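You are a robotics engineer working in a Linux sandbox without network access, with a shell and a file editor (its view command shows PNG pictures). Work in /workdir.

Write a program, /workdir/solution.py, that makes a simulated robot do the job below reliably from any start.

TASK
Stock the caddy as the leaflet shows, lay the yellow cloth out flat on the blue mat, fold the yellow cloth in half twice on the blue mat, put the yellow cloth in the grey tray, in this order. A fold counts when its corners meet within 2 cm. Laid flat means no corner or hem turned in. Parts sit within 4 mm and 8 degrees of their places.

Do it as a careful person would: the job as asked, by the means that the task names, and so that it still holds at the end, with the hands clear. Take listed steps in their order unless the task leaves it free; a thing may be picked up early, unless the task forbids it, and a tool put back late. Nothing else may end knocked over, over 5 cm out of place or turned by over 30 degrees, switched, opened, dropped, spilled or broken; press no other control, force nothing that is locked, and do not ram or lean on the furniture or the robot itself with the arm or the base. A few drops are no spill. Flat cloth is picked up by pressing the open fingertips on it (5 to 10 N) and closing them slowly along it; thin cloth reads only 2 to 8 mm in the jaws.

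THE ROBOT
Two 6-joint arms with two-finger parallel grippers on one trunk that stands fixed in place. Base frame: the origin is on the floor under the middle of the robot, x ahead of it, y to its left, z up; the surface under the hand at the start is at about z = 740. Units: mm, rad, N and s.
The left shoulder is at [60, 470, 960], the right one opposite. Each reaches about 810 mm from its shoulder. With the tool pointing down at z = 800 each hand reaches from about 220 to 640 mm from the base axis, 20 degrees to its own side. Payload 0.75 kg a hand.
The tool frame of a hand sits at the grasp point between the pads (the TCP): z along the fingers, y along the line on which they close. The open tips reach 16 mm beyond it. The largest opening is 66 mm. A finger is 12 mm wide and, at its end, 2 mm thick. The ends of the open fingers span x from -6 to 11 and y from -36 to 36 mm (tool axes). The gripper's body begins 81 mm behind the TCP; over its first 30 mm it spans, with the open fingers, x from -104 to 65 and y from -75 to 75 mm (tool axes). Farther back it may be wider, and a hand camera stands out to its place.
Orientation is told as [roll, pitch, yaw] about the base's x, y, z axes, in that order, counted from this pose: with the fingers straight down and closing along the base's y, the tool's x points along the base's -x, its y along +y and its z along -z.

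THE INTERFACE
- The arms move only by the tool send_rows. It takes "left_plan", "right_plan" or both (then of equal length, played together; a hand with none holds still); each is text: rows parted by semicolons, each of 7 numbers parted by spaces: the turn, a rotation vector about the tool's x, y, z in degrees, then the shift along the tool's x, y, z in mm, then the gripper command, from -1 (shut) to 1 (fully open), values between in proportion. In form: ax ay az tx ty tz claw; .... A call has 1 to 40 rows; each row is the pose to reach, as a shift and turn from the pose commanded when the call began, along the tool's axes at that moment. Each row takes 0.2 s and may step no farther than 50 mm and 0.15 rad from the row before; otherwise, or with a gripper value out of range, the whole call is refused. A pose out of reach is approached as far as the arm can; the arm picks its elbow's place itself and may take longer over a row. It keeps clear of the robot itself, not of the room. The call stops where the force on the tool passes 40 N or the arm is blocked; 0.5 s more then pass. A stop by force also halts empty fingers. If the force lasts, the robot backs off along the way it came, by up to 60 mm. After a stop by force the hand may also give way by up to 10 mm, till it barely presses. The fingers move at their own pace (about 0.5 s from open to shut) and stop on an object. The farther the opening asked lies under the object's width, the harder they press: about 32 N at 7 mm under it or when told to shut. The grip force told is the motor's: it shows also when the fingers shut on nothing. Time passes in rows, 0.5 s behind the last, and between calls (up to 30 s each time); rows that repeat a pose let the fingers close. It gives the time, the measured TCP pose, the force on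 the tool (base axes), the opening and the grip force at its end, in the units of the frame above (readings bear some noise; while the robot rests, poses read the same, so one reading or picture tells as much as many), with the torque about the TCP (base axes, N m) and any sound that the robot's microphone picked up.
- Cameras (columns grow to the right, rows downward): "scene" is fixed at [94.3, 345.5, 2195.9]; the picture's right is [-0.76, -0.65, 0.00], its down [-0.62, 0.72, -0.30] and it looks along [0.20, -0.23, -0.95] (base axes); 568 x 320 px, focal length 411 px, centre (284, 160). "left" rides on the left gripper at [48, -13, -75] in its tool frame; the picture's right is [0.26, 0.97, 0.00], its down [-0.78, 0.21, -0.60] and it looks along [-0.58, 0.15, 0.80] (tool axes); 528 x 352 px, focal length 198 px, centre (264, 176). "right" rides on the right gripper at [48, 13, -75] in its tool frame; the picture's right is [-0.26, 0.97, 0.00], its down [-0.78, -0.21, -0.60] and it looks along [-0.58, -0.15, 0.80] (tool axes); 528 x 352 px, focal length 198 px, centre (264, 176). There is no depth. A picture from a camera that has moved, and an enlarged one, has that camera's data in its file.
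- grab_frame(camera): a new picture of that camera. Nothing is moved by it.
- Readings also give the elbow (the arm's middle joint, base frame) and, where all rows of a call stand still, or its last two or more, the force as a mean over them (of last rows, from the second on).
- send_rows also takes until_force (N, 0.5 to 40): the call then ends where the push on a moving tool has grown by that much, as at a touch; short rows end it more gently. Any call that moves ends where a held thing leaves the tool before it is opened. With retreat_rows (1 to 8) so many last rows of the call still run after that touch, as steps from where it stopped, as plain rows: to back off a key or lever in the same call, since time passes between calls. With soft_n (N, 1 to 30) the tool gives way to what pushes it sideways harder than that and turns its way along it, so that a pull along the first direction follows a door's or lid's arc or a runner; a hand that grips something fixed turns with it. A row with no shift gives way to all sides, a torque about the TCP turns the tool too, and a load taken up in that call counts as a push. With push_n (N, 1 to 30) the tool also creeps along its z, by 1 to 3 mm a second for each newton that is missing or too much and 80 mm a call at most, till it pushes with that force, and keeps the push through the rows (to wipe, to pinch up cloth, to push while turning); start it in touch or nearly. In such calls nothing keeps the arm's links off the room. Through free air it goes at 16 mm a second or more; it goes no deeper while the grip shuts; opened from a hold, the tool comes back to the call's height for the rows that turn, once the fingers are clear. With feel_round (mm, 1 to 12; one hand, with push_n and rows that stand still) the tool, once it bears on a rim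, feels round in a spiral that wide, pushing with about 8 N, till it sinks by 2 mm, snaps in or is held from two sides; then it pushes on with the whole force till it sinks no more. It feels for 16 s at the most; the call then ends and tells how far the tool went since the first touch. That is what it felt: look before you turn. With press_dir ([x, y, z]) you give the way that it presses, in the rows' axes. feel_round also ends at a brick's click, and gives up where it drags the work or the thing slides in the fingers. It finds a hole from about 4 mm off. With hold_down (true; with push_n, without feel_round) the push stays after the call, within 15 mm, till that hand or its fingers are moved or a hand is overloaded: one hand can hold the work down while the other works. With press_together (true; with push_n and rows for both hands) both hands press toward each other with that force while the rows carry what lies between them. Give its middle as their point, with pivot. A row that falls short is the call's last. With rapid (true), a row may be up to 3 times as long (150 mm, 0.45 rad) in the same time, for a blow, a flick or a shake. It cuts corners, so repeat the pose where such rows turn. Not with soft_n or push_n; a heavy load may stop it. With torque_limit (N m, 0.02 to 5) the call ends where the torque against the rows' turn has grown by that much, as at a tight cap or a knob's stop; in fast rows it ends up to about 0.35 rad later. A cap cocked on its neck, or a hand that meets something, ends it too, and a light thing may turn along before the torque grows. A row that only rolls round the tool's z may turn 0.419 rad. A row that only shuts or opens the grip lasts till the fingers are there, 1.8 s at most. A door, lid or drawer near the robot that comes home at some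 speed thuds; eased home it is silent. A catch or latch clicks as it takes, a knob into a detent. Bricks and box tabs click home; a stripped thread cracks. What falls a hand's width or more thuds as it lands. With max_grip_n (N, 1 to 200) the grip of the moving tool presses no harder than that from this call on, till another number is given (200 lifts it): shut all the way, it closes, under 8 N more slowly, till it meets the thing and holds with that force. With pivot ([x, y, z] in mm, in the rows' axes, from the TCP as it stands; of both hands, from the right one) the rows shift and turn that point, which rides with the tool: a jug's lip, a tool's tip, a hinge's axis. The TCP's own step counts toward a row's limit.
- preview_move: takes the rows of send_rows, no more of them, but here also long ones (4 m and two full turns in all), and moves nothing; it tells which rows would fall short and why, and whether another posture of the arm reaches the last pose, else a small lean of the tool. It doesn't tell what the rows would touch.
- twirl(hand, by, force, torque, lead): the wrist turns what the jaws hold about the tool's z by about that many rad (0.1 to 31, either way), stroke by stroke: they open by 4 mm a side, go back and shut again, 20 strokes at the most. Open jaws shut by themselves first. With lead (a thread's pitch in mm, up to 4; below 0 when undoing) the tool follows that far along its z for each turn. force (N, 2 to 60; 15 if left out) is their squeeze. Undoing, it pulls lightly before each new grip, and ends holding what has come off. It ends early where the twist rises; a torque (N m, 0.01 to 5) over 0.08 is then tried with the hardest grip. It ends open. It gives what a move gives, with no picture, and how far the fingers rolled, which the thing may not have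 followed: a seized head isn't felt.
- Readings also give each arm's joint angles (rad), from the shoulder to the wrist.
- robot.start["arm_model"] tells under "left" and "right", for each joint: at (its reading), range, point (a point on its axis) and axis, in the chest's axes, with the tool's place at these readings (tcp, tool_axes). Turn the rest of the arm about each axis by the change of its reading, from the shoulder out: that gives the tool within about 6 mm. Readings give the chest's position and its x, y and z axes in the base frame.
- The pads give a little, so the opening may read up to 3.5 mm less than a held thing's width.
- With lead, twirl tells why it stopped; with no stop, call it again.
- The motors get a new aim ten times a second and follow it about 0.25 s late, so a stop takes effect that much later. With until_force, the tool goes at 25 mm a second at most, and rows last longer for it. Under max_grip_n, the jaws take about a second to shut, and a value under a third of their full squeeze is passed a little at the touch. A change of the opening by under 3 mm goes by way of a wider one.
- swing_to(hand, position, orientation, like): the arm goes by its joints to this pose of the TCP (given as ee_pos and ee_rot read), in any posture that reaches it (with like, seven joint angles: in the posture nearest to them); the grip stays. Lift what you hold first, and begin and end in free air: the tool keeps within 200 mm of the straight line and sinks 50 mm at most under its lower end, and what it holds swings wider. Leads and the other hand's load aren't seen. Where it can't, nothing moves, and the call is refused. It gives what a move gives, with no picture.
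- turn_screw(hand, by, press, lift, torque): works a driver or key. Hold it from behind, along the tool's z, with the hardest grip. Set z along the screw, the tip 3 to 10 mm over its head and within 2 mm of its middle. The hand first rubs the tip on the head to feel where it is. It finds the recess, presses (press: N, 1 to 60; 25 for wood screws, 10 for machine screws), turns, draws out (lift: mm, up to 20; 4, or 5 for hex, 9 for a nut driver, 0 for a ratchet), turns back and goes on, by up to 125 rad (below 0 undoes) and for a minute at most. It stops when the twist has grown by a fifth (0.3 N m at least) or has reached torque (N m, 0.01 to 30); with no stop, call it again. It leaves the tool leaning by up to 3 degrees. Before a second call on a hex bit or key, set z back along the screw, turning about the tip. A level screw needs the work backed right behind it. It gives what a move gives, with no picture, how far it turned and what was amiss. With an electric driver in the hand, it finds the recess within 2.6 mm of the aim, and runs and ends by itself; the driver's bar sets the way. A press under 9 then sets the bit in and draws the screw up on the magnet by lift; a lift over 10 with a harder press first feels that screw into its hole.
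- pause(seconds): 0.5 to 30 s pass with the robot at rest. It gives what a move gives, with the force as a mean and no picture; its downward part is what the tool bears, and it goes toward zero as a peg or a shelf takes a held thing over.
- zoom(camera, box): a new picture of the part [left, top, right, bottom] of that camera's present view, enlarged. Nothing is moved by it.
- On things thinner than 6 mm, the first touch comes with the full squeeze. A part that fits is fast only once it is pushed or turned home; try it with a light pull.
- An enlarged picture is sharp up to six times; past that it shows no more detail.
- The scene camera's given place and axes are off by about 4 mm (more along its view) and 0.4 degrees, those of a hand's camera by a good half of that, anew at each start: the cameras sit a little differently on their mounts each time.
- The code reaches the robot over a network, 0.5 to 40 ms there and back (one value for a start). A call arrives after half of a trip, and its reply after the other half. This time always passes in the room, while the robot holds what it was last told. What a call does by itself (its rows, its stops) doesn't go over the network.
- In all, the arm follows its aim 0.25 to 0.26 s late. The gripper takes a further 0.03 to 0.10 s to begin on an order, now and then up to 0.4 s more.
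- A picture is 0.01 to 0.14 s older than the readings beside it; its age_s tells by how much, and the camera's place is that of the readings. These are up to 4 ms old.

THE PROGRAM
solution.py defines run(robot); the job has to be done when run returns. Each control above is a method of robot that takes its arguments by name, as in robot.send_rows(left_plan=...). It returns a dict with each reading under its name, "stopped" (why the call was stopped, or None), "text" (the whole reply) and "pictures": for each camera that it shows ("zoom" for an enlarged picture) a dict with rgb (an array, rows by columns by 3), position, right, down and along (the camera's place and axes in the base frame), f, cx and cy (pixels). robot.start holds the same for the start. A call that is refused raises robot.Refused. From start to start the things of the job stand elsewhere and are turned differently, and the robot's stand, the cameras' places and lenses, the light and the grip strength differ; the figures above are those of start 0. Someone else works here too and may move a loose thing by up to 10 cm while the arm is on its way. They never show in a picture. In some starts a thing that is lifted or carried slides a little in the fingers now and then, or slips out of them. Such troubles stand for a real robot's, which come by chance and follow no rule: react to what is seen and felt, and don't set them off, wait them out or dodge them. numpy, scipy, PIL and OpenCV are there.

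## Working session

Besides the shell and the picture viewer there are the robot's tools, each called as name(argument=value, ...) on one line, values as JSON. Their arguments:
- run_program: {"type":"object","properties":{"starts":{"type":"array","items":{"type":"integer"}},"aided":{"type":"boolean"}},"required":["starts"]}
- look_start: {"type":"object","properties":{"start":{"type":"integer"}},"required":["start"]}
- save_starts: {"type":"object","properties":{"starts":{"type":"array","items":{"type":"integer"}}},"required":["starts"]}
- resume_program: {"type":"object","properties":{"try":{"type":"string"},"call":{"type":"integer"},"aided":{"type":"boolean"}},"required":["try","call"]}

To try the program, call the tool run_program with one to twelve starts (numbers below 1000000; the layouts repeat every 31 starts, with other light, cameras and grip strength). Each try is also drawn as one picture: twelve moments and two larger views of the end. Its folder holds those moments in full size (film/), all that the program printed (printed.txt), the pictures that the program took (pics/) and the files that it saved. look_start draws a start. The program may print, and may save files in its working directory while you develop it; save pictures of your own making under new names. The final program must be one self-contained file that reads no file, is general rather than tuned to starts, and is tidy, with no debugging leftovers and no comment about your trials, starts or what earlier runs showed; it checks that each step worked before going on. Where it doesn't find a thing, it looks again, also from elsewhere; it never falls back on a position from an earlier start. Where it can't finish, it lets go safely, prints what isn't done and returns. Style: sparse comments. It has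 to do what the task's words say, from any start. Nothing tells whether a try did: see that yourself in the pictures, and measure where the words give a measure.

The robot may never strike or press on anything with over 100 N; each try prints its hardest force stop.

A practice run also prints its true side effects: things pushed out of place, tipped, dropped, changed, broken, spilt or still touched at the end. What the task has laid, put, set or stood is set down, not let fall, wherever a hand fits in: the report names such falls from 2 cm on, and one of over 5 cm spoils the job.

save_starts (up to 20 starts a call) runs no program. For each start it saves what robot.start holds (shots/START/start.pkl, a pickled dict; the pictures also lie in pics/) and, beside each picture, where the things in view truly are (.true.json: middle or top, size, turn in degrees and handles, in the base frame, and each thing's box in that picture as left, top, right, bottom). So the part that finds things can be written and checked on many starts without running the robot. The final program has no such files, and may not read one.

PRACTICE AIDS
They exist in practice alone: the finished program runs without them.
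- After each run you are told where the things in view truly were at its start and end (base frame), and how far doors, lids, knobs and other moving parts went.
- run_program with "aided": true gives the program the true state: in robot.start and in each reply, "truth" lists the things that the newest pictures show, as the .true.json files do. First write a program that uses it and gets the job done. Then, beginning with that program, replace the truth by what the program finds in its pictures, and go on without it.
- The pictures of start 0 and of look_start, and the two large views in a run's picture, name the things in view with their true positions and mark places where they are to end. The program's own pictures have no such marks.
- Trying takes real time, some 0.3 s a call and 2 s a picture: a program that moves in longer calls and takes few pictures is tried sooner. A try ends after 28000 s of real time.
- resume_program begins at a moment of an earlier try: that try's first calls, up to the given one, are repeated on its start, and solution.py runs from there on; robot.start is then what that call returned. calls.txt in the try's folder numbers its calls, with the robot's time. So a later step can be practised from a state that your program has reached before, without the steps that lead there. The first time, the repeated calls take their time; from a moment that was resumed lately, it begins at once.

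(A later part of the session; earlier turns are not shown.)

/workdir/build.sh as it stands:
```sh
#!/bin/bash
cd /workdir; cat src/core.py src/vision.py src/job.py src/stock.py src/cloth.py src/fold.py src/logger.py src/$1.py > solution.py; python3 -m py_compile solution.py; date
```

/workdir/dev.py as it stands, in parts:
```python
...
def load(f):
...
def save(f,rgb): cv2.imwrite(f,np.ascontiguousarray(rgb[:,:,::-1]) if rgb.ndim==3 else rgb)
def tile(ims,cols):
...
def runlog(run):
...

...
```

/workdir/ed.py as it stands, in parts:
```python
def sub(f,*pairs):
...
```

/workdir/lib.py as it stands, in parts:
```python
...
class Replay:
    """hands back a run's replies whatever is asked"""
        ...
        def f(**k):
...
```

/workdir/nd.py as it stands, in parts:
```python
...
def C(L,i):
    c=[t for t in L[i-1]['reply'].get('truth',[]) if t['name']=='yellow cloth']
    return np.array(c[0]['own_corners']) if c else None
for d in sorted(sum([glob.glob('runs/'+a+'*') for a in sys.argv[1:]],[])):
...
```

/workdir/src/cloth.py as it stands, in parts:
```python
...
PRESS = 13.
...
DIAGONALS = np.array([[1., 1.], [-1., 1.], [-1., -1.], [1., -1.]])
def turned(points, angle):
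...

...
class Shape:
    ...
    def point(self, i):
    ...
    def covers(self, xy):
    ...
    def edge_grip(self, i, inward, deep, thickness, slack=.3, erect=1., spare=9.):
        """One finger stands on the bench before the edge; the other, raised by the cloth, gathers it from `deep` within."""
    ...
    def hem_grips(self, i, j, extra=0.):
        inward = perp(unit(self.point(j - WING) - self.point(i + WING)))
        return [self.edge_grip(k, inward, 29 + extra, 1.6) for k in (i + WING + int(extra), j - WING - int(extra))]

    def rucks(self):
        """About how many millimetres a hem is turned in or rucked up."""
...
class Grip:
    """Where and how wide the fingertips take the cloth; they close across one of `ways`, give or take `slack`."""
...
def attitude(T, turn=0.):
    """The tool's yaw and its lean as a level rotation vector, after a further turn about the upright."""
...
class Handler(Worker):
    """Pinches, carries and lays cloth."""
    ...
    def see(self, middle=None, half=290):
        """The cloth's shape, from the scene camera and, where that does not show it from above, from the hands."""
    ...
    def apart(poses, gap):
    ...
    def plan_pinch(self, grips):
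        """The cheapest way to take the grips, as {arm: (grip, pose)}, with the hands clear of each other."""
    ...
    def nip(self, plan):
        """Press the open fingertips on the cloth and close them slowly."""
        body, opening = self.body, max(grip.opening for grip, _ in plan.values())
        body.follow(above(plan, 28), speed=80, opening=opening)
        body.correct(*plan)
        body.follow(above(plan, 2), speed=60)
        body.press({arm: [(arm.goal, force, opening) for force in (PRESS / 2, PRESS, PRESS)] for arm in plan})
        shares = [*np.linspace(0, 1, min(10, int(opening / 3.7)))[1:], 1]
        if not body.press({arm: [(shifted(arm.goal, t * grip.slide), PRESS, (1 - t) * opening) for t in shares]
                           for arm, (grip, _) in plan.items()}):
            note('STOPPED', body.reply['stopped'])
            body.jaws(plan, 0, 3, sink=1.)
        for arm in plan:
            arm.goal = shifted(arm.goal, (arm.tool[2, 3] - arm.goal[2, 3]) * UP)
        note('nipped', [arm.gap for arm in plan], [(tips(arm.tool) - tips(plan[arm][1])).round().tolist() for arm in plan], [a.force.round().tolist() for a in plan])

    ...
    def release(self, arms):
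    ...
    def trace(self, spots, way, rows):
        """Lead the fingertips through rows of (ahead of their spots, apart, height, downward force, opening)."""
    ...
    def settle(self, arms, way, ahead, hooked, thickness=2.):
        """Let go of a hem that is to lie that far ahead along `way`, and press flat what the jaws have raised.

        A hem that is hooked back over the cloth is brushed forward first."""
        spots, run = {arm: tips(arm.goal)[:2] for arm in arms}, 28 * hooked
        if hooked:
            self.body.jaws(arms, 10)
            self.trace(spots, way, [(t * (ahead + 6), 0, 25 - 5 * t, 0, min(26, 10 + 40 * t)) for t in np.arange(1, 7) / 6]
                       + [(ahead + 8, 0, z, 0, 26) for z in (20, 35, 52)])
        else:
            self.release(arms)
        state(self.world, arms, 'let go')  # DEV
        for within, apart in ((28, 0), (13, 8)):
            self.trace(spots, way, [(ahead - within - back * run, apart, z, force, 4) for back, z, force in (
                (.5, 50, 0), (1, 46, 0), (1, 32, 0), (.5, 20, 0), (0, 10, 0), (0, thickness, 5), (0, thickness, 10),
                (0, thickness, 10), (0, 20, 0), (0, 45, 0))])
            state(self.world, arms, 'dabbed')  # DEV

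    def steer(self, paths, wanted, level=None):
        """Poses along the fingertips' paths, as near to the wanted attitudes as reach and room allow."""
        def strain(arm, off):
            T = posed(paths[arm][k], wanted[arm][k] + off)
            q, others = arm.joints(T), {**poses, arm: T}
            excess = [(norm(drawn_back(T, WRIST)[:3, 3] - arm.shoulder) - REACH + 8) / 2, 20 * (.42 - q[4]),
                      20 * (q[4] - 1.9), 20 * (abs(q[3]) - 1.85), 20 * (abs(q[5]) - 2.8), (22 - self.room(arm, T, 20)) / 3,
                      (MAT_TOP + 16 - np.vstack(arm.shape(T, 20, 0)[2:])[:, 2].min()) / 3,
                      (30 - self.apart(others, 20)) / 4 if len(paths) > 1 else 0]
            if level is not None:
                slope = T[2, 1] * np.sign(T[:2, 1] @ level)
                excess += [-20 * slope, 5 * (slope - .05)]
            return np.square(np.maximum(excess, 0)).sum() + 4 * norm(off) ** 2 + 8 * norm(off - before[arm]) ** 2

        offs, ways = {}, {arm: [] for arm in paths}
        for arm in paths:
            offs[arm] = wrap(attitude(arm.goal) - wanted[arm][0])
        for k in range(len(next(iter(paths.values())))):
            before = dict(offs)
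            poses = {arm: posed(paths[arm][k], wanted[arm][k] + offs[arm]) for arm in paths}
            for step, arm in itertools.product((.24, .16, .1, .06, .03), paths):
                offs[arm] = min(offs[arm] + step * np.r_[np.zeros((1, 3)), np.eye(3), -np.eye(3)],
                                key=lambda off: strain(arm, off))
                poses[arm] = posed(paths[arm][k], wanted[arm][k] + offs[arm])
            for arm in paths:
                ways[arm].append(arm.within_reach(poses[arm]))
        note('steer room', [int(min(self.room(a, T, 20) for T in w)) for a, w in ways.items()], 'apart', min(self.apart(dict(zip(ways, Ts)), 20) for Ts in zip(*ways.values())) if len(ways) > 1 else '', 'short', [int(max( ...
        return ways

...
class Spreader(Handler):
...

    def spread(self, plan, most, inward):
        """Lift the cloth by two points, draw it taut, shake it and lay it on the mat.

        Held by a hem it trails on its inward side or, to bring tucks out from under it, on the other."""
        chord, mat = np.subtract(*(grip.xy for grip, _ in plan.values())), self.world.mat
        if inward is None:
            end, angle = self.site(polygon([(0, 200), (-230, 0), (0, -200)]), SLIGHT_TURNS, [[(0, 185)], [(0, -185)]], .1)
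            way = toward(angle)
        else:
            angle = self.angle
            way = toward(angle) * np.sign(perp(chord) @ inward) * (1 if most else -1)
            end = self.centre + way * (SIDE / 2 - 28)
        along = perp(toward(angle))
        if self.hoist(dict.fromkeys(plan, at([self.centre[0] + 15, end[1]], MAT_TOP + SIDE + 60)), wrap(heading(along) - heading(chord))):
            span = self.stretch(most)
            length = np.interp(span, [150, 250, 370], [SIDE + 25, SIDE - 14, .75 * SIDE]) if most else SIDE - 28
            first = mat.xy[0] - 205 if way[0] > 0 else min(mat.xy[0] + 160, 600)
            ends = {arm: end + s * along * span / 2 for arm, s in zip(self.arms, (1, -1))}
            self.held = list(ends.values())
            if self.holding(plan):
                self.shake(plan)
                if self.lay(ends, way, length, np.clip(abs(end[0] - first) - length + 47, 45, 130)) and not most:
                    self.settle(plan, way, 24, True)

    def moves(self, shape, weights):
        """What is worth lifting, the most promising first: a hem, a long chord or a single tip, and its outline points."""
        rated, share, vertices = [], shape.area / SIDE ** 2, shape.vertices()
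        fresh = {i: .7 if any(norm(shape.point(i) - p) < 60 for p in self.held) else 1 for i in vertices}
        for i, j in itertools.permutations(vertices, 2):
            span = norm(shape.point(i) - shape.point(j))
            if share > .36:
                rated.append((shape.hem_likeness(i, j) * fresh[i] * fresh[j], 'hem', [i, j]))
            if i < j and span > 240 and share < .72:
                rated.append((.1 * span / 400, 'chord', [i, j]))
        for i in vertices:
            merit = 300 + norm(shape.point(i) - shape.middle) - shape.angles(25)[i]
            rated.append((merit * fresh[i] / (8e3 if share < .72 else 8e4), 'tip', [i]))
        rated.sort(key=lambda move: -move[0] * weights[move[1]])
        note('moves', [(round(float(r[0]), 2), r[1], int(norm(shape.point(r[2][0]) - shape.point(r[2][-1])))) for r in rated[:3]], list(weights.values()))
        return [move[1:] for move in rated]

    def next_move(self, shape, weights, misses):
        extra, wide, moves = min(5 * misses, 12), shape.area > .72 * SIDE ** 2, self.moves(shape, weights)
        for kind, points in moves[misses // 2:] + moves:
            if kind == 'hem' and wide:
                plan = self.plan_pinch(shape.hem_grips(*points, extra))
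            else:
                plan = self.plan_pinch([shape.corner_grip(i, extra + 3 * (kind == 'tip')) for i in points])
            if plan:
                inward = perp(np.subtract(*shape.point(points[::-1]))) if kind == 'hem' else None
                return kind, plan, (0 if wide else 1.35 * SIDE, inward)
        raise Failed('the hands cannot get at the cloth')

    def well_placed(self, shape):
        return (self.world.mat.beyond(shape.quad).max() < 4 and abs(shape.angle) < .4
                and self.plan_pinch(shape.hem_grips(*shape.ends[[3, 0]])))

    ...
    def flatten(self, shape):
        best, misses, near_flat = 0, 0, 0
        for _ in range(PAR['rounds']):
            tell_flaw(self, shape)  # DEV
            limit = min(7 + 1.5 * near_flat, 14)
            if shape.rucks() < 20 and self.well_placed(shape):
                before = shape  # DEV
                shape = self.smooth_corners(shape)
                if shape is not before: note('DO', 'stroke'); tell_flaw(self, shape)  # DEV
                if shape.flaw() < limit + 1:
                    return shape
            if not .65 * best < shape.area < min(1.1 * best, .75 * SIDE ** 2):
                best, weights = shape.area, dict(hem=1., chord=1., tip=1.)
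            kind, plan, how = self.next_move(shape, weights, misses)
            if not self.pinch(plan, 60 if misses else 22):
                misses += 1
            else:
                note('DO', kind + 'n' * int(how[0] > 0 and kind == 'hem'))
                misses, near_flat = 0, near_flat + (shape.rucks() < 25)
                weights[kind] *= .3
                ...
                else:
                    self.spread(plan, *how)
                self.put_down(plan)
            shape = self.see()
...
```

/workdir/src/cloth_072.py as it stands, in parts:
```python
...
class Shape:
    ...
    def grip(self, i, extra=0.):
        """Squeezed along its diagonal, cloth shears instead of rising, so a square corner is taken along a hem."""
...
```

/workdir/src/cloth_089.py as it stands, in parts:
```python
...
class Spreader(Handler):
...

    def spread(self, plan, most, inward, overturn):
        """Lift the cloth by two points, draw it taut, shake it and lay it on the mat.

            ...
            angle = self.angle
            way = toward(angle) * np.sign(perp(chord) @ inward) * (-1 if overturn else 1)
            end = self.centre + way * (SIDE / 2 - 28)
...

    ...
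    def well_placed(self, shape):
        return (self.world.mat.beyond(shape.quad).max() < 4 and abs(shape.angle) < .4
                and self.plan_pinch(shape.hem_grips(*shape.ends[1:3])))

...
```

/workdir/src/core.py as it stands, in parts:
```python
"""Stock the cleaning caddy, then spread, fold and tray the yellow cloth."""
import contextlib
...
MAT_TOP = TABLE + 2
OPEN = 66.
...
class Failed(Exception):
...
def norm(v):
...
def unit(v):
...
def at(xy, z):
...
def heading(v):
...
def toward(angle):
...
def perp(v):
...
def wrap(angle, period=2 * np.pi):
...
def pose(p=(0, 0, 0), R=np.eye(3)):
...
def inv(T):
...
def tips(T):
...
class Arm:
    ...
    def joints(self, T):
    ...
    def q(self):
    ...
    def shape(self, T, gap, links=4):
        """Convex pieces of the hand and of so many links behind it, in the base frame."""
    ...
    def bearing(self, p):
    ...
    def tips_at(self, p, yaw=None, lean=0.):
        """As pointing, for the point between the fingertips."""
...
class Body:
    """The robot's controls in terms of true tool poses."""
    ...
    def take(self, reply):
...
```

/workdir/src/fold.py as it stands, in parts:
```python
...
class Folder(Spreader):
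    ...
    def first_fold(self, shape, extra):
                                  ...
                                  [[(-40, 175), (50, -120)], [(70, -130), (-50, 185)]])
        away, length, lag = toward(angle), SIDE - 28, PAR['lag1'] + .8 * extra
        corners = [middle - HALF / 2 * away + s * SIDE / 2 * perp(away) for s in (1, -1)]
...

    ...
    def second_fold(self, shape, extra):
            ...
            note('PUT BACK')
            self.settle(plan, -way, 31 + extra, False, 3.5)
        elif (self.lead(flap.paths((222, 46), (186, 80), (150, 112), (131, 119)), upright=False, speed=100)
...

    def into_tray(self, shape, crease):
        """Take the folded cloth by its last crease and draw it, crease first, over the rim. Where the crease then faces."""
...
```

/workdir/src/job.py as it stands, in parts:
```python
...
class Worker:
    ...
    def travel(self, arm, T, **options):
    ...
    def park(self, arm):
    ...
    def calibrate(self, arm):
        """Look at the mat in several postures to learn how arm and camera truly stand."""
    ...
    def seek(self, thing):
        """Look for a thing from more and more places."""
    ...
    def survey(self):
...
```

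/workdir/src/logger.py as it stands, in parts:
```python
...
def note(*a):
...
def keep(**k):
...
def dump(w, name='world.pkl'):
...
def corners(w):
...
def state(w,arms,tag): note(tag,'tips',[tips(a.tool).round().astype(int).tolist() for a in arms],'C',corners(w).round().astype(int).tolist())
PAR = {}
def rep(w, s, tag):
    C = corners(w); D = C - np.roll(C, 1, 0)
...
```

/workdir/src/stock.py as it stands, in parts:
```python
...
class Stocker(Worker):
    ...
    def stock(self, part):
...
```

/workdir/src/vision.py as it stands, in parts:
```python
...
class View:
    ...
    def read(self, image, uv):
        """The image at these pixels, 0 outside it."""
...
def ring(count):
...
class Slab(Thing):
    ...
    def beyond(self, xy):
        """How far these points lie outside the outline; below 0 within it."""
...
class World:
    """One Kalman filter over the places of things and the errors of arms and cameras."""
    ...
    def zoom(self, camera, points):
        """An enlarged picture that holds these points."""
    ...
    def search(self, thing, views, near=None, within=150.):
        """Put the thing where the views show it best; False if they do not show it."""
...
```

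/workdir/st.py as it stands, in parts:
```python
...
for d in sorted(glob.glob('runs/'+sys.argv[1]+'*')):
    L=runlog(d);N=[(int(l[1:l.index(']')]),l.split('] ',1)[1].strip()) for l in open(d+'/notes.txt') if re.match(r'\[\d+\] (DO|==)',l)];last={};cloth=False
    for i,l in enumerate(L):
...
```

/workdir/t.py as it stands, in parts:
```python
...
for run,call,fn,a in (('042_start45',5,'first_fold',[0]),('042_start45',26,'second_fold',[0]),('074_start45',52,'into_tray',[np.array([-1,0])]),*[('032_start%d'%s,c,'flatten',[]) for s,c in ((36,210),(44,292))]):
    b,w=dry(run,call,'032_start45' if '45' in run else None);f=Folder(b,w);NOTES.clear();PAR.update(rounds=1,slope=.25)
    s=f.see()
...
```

View /workdir/v/a.png

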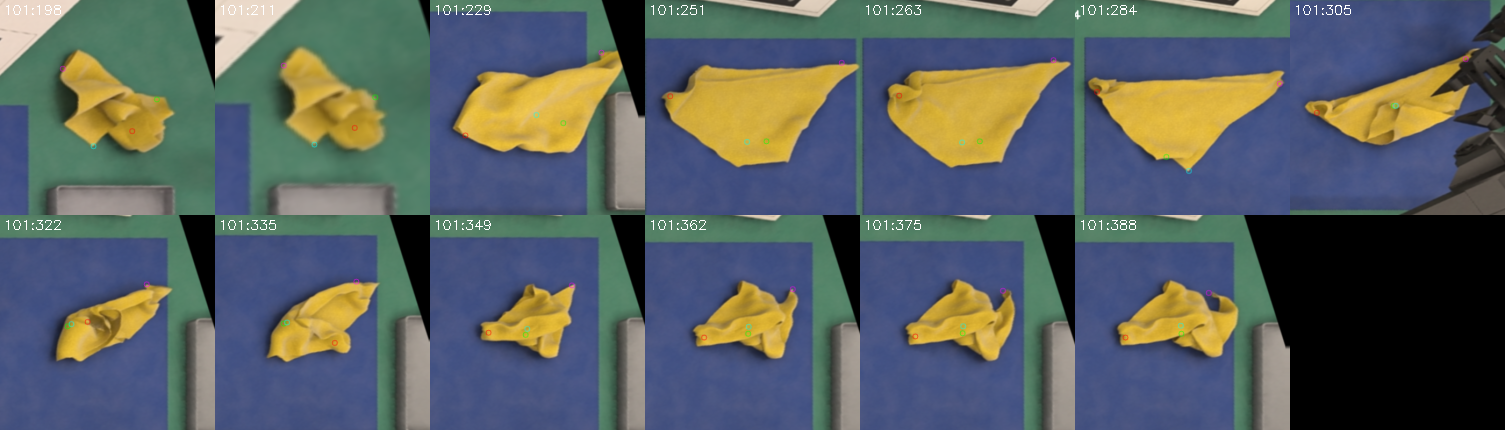

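```bash
cd /workdir && cat > q.py <<'E'
from lib import *
for s,cs in ((111,(396,397,404)),(102,(368,369)),(104,(575,576)),(106,(310,311)),(107,(323,324,515,516)),(109,(278,320)),(101,(289,290,291,292))):
    r=Replay('runs/090_start%d'%s);b=Body(r)
    for c in cs:
        R=r.L[c-1]['reply']
        if 'left_ee_pos' not in R: continue
        b.take(R);print(s,c,*[(tips(a.read).round().astype(int).tolist(),np.degrees(attitude(a.read)).round().astype(int).tolist(),a.force.round().astype(int).tolist()) for a in (b.left,b.right)],b.left.q[3:].round(1),int(min(99,Handler.apart({a:a.read for a in (b.left,b.right)},b.left.gap))),R['text'].split('\n')[-1][30:150] if s in(111,109) else '')
E
python3 q.py | tr -s ' '; python3 tp.py 215 7 'fold1' 090
```

```text
111 396 ([277, -24, 795], [-98, -22, -3], [2, -1, 2]) ([293, -127, 766], [-74, -1, -5], [-1, -2, 2]) [-0.2 0.6 0.8] 10 [0.0, 1.0, 0.0], [0.0, 0.0, 1.0]]
111 397 ([277, -23, 795], [-98, -22, -3], [-1, 1, -1]) ([293, -127, 765], [-74, -1, -5], [-1, -1, -1]) [-0.2 0.6 0.8] 10 the arm was blocked (arm near the other arm); the commanded pose is now the measured one
111 404 ([287, 12, 804], [-91, -20, -4], [2, -5, -4]) ([302, -148, 803], [-70, -1, -4], [2, 3, -2]) [-0.2 0.6 0.7] 48 the arm was blocked (arm near the other arm); the commanded pose is now the measured one
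102 368 ([290, 4, 747], [-95, -23, -2], [0, 1, 18]) ([300, -91, 742], [-72, 5, -3], [2, 1, 16]) [-0.4 0.4 1. ] 26 
102 369 ([293, 3, 747], [-95, -23, -1], [0, 0, 4]) ([306, -88, 742], [-72, 5, -3], [2, 4, 4]) [-0.4 0.5 1. ] 21 
104 575 ([293, -1, 747], [-100, -28, 3], [-3, 3, 18]) ([297, -83, 741], [-79, 5, -3], [2, 2, 14]) [-0.7 0.5 1.4] 24 
104 576 ([295, -3, 748], [-101, -28, 4], [3, -4, 3]) ([305, -80, 742], [-79, 5, -3], [0, 0, 4]) [-0.7 0.5 1.4] 21 
106 310 ([291, 131, 744], [-87, -2, -1], [-4, 6, 29]) ([294, -104, 743], [86, 4, -2], [1, 0, 12]) [-0. 0.7 0.6] 35 
106 311 ([287, 131, 744], [-88, -1, -1], [0, 0, 4]) ([293, -103, 744], [87, 4, -2], [-1, -2, 4]) [0. 0.7 0.5] 34 
107 323 ([291, 109, 742], [-87, 2, -5], [-4, 6, 29]) ([328, -113, 744], [-259, 7, -1], [3, 3, 18]) [0.1 0.8 0.4] 25 
107 324 ([287, 107, 742], [-87, 2, -4], [2, 0, 2]) ([328, -114, 745], [-259, 7, -1], [0, 0, 3]) [0.1 0.8 0.4] 23 
107 515 ([464, 134, 742], [-120, 3, -2], [2, -3, 22]) ([324, -37, 744], [-17, 1, 0], [3, 4, 19]) [0.1 1. 1.3] 30 
107 516 ([463, 134, 741], [-120, 2, -2], [0, -1, 4]) ([324, -39, 744], [-17, 1, 0], [-1, -2, 3]) [0.1 1. 1.3] 31 
109 278 ([514, 72, 1031], [52, -10, -22], [-6, 6, -4]) ([356, -79, 1021], [-129, 1, -9], [2, 4, 2]) [ 0.1 1.4 -1.7] 99 [0.0, 1.0, 0.0], [0.0, 0.0, 1.0]]
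109 320 ([501, 54, 1028], [42, -15, -19], [-6, 6, -3]) ([367, -71, 1023], [-130, -1, -8], [4, 4, 2]) [ 0. 1.3 -1.5] 54 [0.0, 1.0, 0.0], [0.0, 0.0, 1.0]]
101 289 ([389, 68, 745], [-43, -5, -4], [0, 0, 4]) ([541, -93, 745], [-27, -6, -15], [-7, -6, 4]) [-0. 0.9 -0.1] 31 
101 290 ([389, 68, 744], [-44, -5, -4], [3, -6, 19]) ([543, -93, 744], [-27, -6, -16], [5, 4, 16]) [ 0. 0.8 -0.1] 33 
101 291 ([392, 71, 744], [-44, -4, -4], [-1, 2, 23]) ([542, -91, 744], [-27, -6, -16], [3, 4, 16]) [ 0. 0.8 -0.1] 30 
101 292 ([387, 68, 764], [-44, -4, -4], [1, 1, -4]) ([538, -93, 757], [-27, -6, -15], [10, 9, -6]) [ 0. 0.9 -0.1] 31 
```

View /workdir/v/a.png

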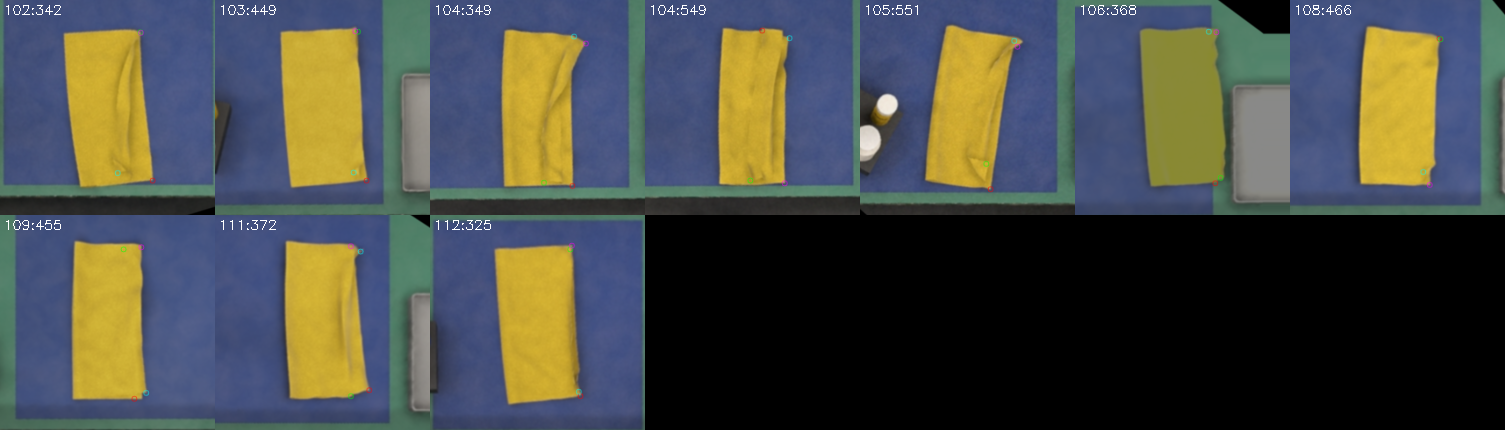

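```bash
cd /workdir
cat > cl2.py <<'E'
# cl2.py cols size tagregex runs : hand close-ups cropped round the spot, and the scene zooms
from dev import *
import sys,re
ims=[];S=int(sys.argv[2])
for d in sorted(sum([glob.glob('runs/'+a+'*') for a in sys.argv[4:]],[])):
    L=runlog(d)
    for i,l in enumerate(L):
        e=l.get('extra',{});t=e.get('close') or e.get('far',[''])[0]
        if t and re.search(sys.argv[3],t):
            P=load(l['file']);p=P['rgb']
            if 'spot' in e:
                X=np.linalg.inv(e['cam'])@[*e['spot'],748,1];u=X[:2]/X[2]*P['f']+[P['cx'],P['cy']];h=int(110*P['f']/X[2]);p=cv2.getRectSubPix(p,(h,h),tuple(map(float,u)))
            else: p=p[:,p.shape[1]//2-p.shape[0]//2:][:,:p.shape[0]]
            p=cv2.resize(p,(S,S),interpolation=cv2.INTER_CUBIC);cv2.putText(p,d.split('start')[1]+':%d '%(i+1)+t,(3,16),0,.5,(255,255,255),1);ims.append(p)
save('v/a.png',tile(ims,int(sys.argv[1])))
E
python3 cl2.py 6 250 'fold2|tray' 090_start103 090_start108 090_start112 090_start106
```

```text
(no output)
```

View /workdir/v/a.png

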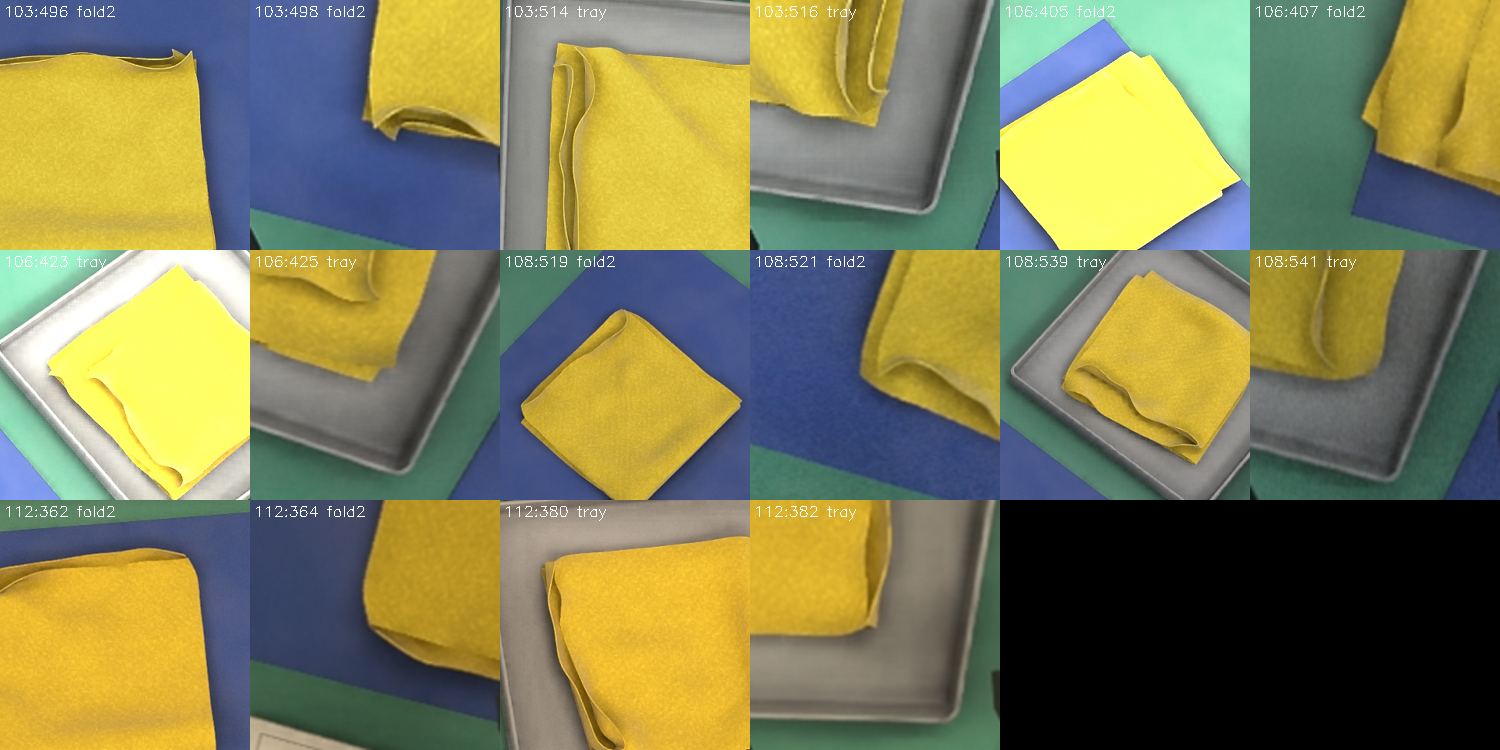

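```bash
cd /workdir && cat > q.py <<'E'
from lib import *
for s in (105,107,108,110):
    d='runs/090_start%d'%s;r=Replay(d);b=Body(r);N=open(d+'/notes.txt').read().split('\n')
    def S(c):
        R=r.L[c-1]['reply'];b.take(R);return np.array([tips(a.read) for a in (b.left,b.right)]),np.array([t for t in R['truth'] if t['name']=='yellow cloth'][0]['own_corners'])
    for i,l in enumerate(N):
        if l.endswith('DO hem'):
          try:
            c0=int(l[1:l.index(']')]);g=[x for x in N[i:] if 'let go' in x][0];c=int(g[1:g.index(']')]);f=[x for x in N[i:] if '] flaw' in x][0]
            t,C=S(c0);h=[norm(C-p).argmin() for p in t];o=[k for k in range(4) if k not in h];th,Ch=S(c-3);te,Ce=S(c-2);_,Cg=S(c);w=np.sign(te[0,0]-Ce[o[0],0])
            print(s,f.split()[0],'r',f.split()[2][:-3],'held',np.array(h),'way',w,'up',(C[h]-t)[:,[0,2]].astype(int).tolist(),'hang',(Ch[h]-th)[:,2].astype(int),(Ch[o,2]-th[:,2].mean()).astype(int),'end',(w*(Ce[h]-te)[:,0]).astype(int),(w*(Ce[o,0]-te[:,0].mean())).astype(int),'go',(w*(Cg[h]-te)[:,0]).astype(int))
          except Exception as e: pass
E
python3 q.py | tr -s ' '
```

```text
105 [359] r 21 held [1 2] way 1.0 up [[-4, -2], [2, -11]] hang [ -3 -12] [-250 -203] end [-6 -1] [-240 -182] go [8 0]
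105 [386] r 19 held [1 0] way 1.0 up [[1, 13], [-21, 13]] hang [ 4 18] [-257 -251] end [-14 0] [-236 -240] go [39 29]
105 [422] r 29 held [1 2] way 1.0 up [[12, 3], [-25, -11]] hang [-8 -3] [-231 -207] end [ 0 -20] [-215 -193] go [ -3 -15]
105 [456] r 11 held [0 3] way 1.0 up [[-4, -3], [-3, 1]] hang [-3 0] [-245 -260] end [-6 -4] [-212 -209] go [25 11]
105 [502] r 3 held [0 3] way -1.0 up [[-19, 8], [-2, 15]] hang [20 11] [-247 -269] end [13 4] [-231 -258] go [43 20]
107 [284] r 7 held [0 1] way 1.0 up [[-7, 0], [-8, -3]] hang [-3 -1] [-250 -227] end [-5 -9] [-248 -206] go [ 22 -12]
107 [317] r 24 held [0 1] way -1.0 up [[3, 25], [0, 15]] hang [22 7] [-262 -220] end [1 0] [-255 -166] go [45 0]
107 [344] r 9 held [0 1] way 1.0 up [[-6, 35], [0, 25]] hang [36 28] [-219 -228] end [ 0 -3] [-209 -225] go [40 59]
107 [385] r 14 held [0 1] way -1.0 up [[1, 0], [-4, -8]] hang [-3 -4] [-242 -247] end [-2 1] [-197 -230] go [-6 4]
107 [418] r 35 held [0 1] way 1.0 up [[5, 9], [1, 2]] hang [5 3] [-224 -224] end [1 0] [-217 -205] go [5 3]
107 [442] r 56 held [0 1] way -1.0 up [[5, 14], [5, 21]] hang [10 19] [-202 -195] end [-2 -5] [-186 -180] go [ 43 -10]
107 [469] r 74 held [0 1] way 1.0 up [[3, 23], [4, 21]] hang [22 23] [-162 -189] end [5 3] [-138 -164] go [29 9]
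108 [300] r 18 held [0 1] way 1.0 up [[-3, 7], [-9, 8]] hang [8 8] [-245 -234] end [-3 -5] [-236 -222] go [5 2]
108 [330] r 44 held [0 1] way -1.0 up [[-1, 26], [-5, 7]] hang [27 7] [-227 -211] end [5 6] [-213 -183] go [ 4 42]
108 [354] r 17 held [0 1] way 1.0 up [[-3, 8], [-14, 9]] hang [9 8] [-241 -182] end [-6 -9] [-240 -167] go [ 5 -3]
108 [392] r 0 held [2 1] way 1.0 up [[-22, 16], [10, 1]] hang [20 2] [-256 -244] end [ -1 -12] [-247 -238] go [33 26]
108 [422] r -0 held [2 1] way -1.0 up [[-2, 0], [0, 15]] hang [ 7 16] [-239 -245] end [5 3] [-227 -239] go [30 46]
110 [322] r 17 held [3 2] way -1.0 up [[4, 0], [7, 4]] hang [9 8] [-226 -242] end [-5 -5] [-200 -217] go [35 34]
110 [356] r 19 held [0 1] way -1.0 up [[-5, -6], [3, 24]] hang [-12 24] [-256 -235] end [4 0] [-245 -220] go [28 35]
110 [383] r 19 held [0 1] way 1.0 up [[-6, 12], [-2, 0]] hang [12 2] [-258 -218] end [-10 0] [-252 -209] go [ 0 -15]
110 [415] r 50 held [0 1] way -1.0 up [[-13, 15], [-8, 12]] hang [23 9] [-238 -213] end [5 8] [-223 -176] go [13 -4]
110 [446] r 28 held [3 2] way -1.0 up [[8, -15], [10, 7]] hang [ 2 11] [-228 -244] end [-11 -4] [-186 -228] go [ 5 43]
110 [473] r 0 held [0 1] way -1.0 up [[-6, -3], [0, 26]] hang [-1 25] [-258 -237] end [5 3] [-245 -227] go [37 38]
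110 [503] r 15 held [0 1] way 1.0 up [[-4, 22], [-2, 10]] hang [22 10] [-235 -248] end [-11 -1] [-233 -244] go [24 19]
```

```bash
cd /workdir && cat > q.py <<'E'
from lib import *
for d in sorted(glob.glob('runs/090*')+glob.glob('runs/089*')):
    r=None;N=open(d+'/notes.txt').read().split('\n')
    for i,l in enumerate(N):
        if 'STOPPED None' in l:
            r=r or Replay(d);b=Body(r);c=int(l[1:l.index(']')]);R=r.L[c-1]['reply']
            if 'left_ee_pos' in R: b.take(R)
            print(d[-3:],c,[x[:170] for x in R['text'].split('\n') if 'short' in x],b.left.q,b.right.q,[x[6:] for x in N[:i] if 'steer' in x][-1])
E
python3 q.py | tr -s ' '
```

```text
109 278 ['right hand out of reach, approached as far as the arm can: row 1 (row 1: joint 6 at its end (1 is at the shoulder); short by 26.0 mm and 0.14 rad)'] [-0.77 0.63 0.74 0.14 1.37 -1.68] [ 0.97 0.39 1.12 -0.12 1.53 -3.05] steer room [60, 60] apart inf short [0, 0] end [[0, -13, -12], [0, 1, 0]]
109 279 ['left hand out of reach, approached as far as the arm can: row 4 (row 4: the arm is stretched; short by 31.0 mm and 0.07 rad)'] [-0.89 0.62 0.31 0.18 1.74 -1.37] [ 0.97 0.31 1.21 -0.12 1.49 -3.03] steer room [60, 60] apart inf short [0, 0] end [[0, -40, -25], [-13, -10, -9]]
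109 320 ['right hand out of reach, approached as far as the arm can: row 1 (row 1: joint 6 at its end (1 is at the shoulder); short by 26.0 mm and 0.122 rad)'] [-0.77 0.62 0.76 0.04 1.34 -1.51] [ 0.97 0.47 0.98 -0.12 1.62 -3.05] steer room [60, 60] apart 58.66 short [0, 0] end [[0, -13, -16], [0, 0, -1]]
109 321 ['left hand out of reach, approached as far as the arm can: row 3 (row 3: the arm is stretched; short by 32.0 mm and 0.07 rad)'] [-0.83 0.69 0.31 0.01 1.72 -1.31] [ 0.97 0.41 1.06 -0.13 1.58 -3.04] steer room [60, 60] apart inf short [0, 0] end [[0, -31, -35], [-13, -10, -10]]
111 395 ['left hand out of reach, approached as far as the arm can: row 1 (row 1: the arm would meet the other arm; short by 26.0 mm and 0.035 rad)', 'right hand out of reach, approached as far as the arm can: row 1 (row 1: the arm would meet the other arm; short by 5.0 mm and 0.0 rad)'] [-1.11 0.6 1.6 -0.2 0.59 0.74] [ 1.01 0.5 1.86 -0.11 0.76 2.39] steer room [22, 60] apart 35.84 short [0, 0] end [[-3, -1, 0], [0, 0, 0]]
```

```bash
cd /workdir && cp src/fold_089.py src/fold.py && cat > e.py <<'E'
from ed import *
sub('cloth','def spread(self, plan, most, inward):','def spread(self, plan, most, inward, overturn):',
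'(1 if most else -1)','(-1 if overturn else 1)','self.settle(plan, way, 24, True)','self.settle(plan, way, 24 + 10 * (PAR["mode"] == "B"), overturn)',
'''                note('DO', kind + 'n' * int(how[0] > 0 and kind == 'hem'))
                misses, near_flat = 0, near_flat + (shape.rucks() < 25)''','''                wide = kind == 'hem' and not how[0]
                note('DO', kind + ('F' * int(overturn) + PAR['mode'] if wide else 'n' * (kind == 'hem')))
                misses, near_flat = 0, near_flat + (shape.rucks() < 25)''',
'''                    self.spread(plan, *how)
''','''                    self.spread(plan, *how, wide and overturn)
                lays = lays + 1 if wide else 0
''',
'best, misses, near_flat = 0, 0, 0','best, misses, near_flat, lays = 0, 0, 0, 0',
'''            kind, plan, how = self.next_move(shape, weights, misses)
''','''            overturn = lays % 2 == 1
            vary(overturn)  # DEV
            weights['held'] = 2 if overturn else .45 if lays else .7
            kind, plan, how = self.next_move(shape, weights, misses)
''',
"fresh = {i: .7 if any(","fresh = {i: weights['held'] if any(",
'shape.hem_grips(*shape.ends[[3, 0]])','shape.hem_grips(*shape.ends[1:3])',
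'if shape.rucks() < 20 and','if shape.rucks() < limit + 5 and',
'''        return [self.edge_grip(k, inward, 29 + extra, 1.6)''','''        if PAR['mode'] == 'B':
            return [Grip(self, self.point(k) + (22 + extra / 2) * inward, [perp(inward)], 33 + extra, .3) for k in (i + PAR['wing'] + int(extra), j - PAR['wing'] - int(extra))]
        return [self.edge_grip(k, inward, 29 + extra, 1.6)''',
'''        raise Failed('the hands cannot get at the cloth')
''','''        for xy in np.linspace(shape.quad, shape.points.mean(0)[None], 6)[1:].reshape(-1, 2):
            plan = shape.covers(xy) and self.plan_pinch([Grip(shape, xy, [toward(shape.angle), perp(toward(shape.angle))], 36 + 2 * extra)])
            if plan:
                return 'tip', plan, (0, None)
        raise Failed('the hands cannot get at the cloth')
''',
'''20 * (abs(q[5]) - 2.8), (22''','''20 * (abs(roll) - 2.8), (22''',
'''            q, others = arm.joints(T), {**poses, arm: T}
''','''            q, others = arm.joints(T), {**poses, arm: T}
            roll = rolls[arm] + wrap(q[5] - rolls[arm])
''',
'''            before = dict(offs)
''','''            before, rolls = dict(offs), {arm: arm.joints([arm.goal, *way][-1])[5] for arm, way in ways.items()}
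''',
'''        shares = [*np.linspace(0, 1, min(10, int(opening / 3.7)))[1:], 1]
''','''        shares = [*np.linspace(0, 1, min(10, int(opening / 3.7)))[1:], 1]
        forces = {arm: PRESS - np.clip(.7 * (arm.force[2] - 19), 0, 8) for arm in plan}
''','t * grip.slide), PRESS, (1 - t)','t * grip.slide), forces[arm], (1 - t)',
'''        else:
            self.release(arms)
        state(''','''        elif PAR['mode'] == 'B' and thickness < 3.55:
            self.trace(spots, way, [(0, 0, 17, 0, 0), (-1, 0, 10, 0, 0), (-2, 0, thickness + 2, 0, 0), (-2, 0, thickness, 4, 0), (-2, 0, thickness, 8, 0), (-2, 0, thickness, 8, 0)]
                       + [(o / 2 - 3, 0, thickness, 8, o) for o in (4, 8, 12, 16, 20, 24, 24)] + [(9, 0, z, 0, 24) for z in (20, 45)])
        else:
            if PAR['mode'] == 'E':
                self.trace(spots, way, [(-1, 0, 18, 0, 0), (-2, 0, 11, 0, 0)])
            self.release(arms)
        state(''')
sub('fold',"PAR['lag1'] + .8 * extra","PAR['lag1'] + .8 * extra + 10 * (PAR['mode'] == 'B')","31 + extra, False, 3.5)","31 + extra, False, 3.6)")
sub('logger','PAR = {}','''PAR = {}
def vary(edge=False): PAR.update(mode='A' if edge else str(np.random.choice(list(PAR['modes']))), wing=int(np.random.choice([13, 21])))''')
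E
python3 e.py; cat > src/exp26.py <<'E'
BASE=dict(rounds=10,lag1=0,lag2=4,mode='A',wing=21,modes='BBBEEA')
def closeups(f,s,ks,tag):
    a=f.body.right
    for k in ks:
        p=s.quad[k];out=unit(turned(DIAGONALS[k],s.angle));q=p-22*out;b=a.bearing(q)
        f.travel(a,a.tips_at(at(q,MAT_TOP+95),b+np.clip(wrap(heading(-out)-b),-2.2,2.2)),opening=OPEN);v=f.world.zoom('right',at(q,MAT_TOP)+ring(8)*68)
        keep(close=tag,spot=q,cam=v.pose(),out=out,C=corners(f.world),points=s.points,gain=f.world.gains['right'])
def worst(w,n):
    C=corners(w);return np.sort(norm((C-np.roll(C,1,0))[:,:2]))[n]
def cycle(f,w,s):
    s=f.flatten(s);rep(w,s,'flat');vary();note('DO',PAR['mode']+str(PAR['wing']))
    for fn,tag,a,ks,n in ((f.first_fold,'fold1',250,[2,3],1),(f.second_fold,'fold2',185,[3],3)):
        for extra in (0,5,9):
            fn(s,extra);s=f.see();rep(w,s,tag)
            if s.area<a*a: break
        closeups(f,s,ks,tag);f.held=list(s.quad[:2] if n==1 else s.quad[:3])
        if worst(w,n)>(15 if n==1 else 24): return s
    c=f.into_tray(s,np.array([-1,0]));s=f.see(w.tray.xy+[0,100]);rep(w,s,'tray');note('in',w.tray.beyond(s.points).max(),s.middle-w.tray.xy)
    closeups(f,s,[(unit(s.quad-s.middle)@(perp(c)-c)).argmax()],'tray')
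    return s
@logged
def run(robot):
    PAR.update(BASE);np.random.seed(int(abs(robot.start['left_ee_pos'][0]*977+robot.start['right_ee_pos'][1]*131)));ch=np.random.choice
    b=Body(robot);w=World(b);k=Stocker(b,w)
    k.survey()
    for p in w.parts:
        note('==',p.name,b.reply['time_s']);k.stock(p)
    k.park(b.left);k.calibrate(b.right);k.seek(w.tray);dump(w)
    f=Folder(b,w);s=f.see(w.mat.xy+[100,-200],380)
    while b.reply['time_s']<1150:
        note('===== flatten',b.reply['time_s'])
        s=cycle(f,w,s)
E
sed -i 's/exp25/exp26/' t.py; sed -i "s/rounds=1,slope=.25/rounds=1,mode='B'/" t.py; python3 t.py 2>&1 | cut -c1-100| grep -v "^---" | tail -14; ./build.sh exp26; python3 dg.py 089 2 | awk '{print $1,$(NF-3),$(NF-2),$(NF-1)}'
```

```text
second_fold
[0] plan 17.93 [('left', [281.0, 29.0], 0, 23, 40), ('right', [276.0, -72.0], 8, 6, 40)]
[0] corners [[551.0, 22.0], [543.0, -110.0]] guess [[ 553.   26.] [ 542. -117.]] 128 [0, 1]
[0] corners [[548.0, 22.0], [537.0, -110.0]] guess [[ 551.   22.] [ 543. -110.]] 127 [0, 1]
074_start45
into_tray
032_start36
flatten
[0] flaw 199.10 [ 99. 275.  57. 262.] [ 1.  8. 31. 31.] over 56.96 [ 12. -92.]
[0] plan 9.47 [('left', [393.0, 29.0], -88, 0, 30), ('right', [491.0, -221.0], 0, 28, 30)]
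032_start44
flatten
[0] flaw 151.47 [  4. 399.   4. 398.] [59. 59. 59. 59.] over 19.82 [90. 26.]
[0] plan 3.40 [('left', [589.0, 228.0], 0, 0, 30), ('right', [447.0, 49.0], -88, 17, 30)]
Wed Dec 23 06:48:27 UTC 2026
76 7,5,2 -8,9,16 -3,2,8
78 -3,-3,1 -2,-8,12 -13,17,15
79 -3,19,1 5,-3,1 -10,-3,15
81 6,10,5 -1,-2,1 -14,-4,11
95 7,9,1 -4,7,9 1,-1,27
96 3,3,1 11,-6,9 2,-1,13
97 5,-6,3 16,0,6 -2,0,20
98 -18,23,6 2,3,14 -6,10,17
99 8,13,10 -21,2,5 -15,-21,16
```

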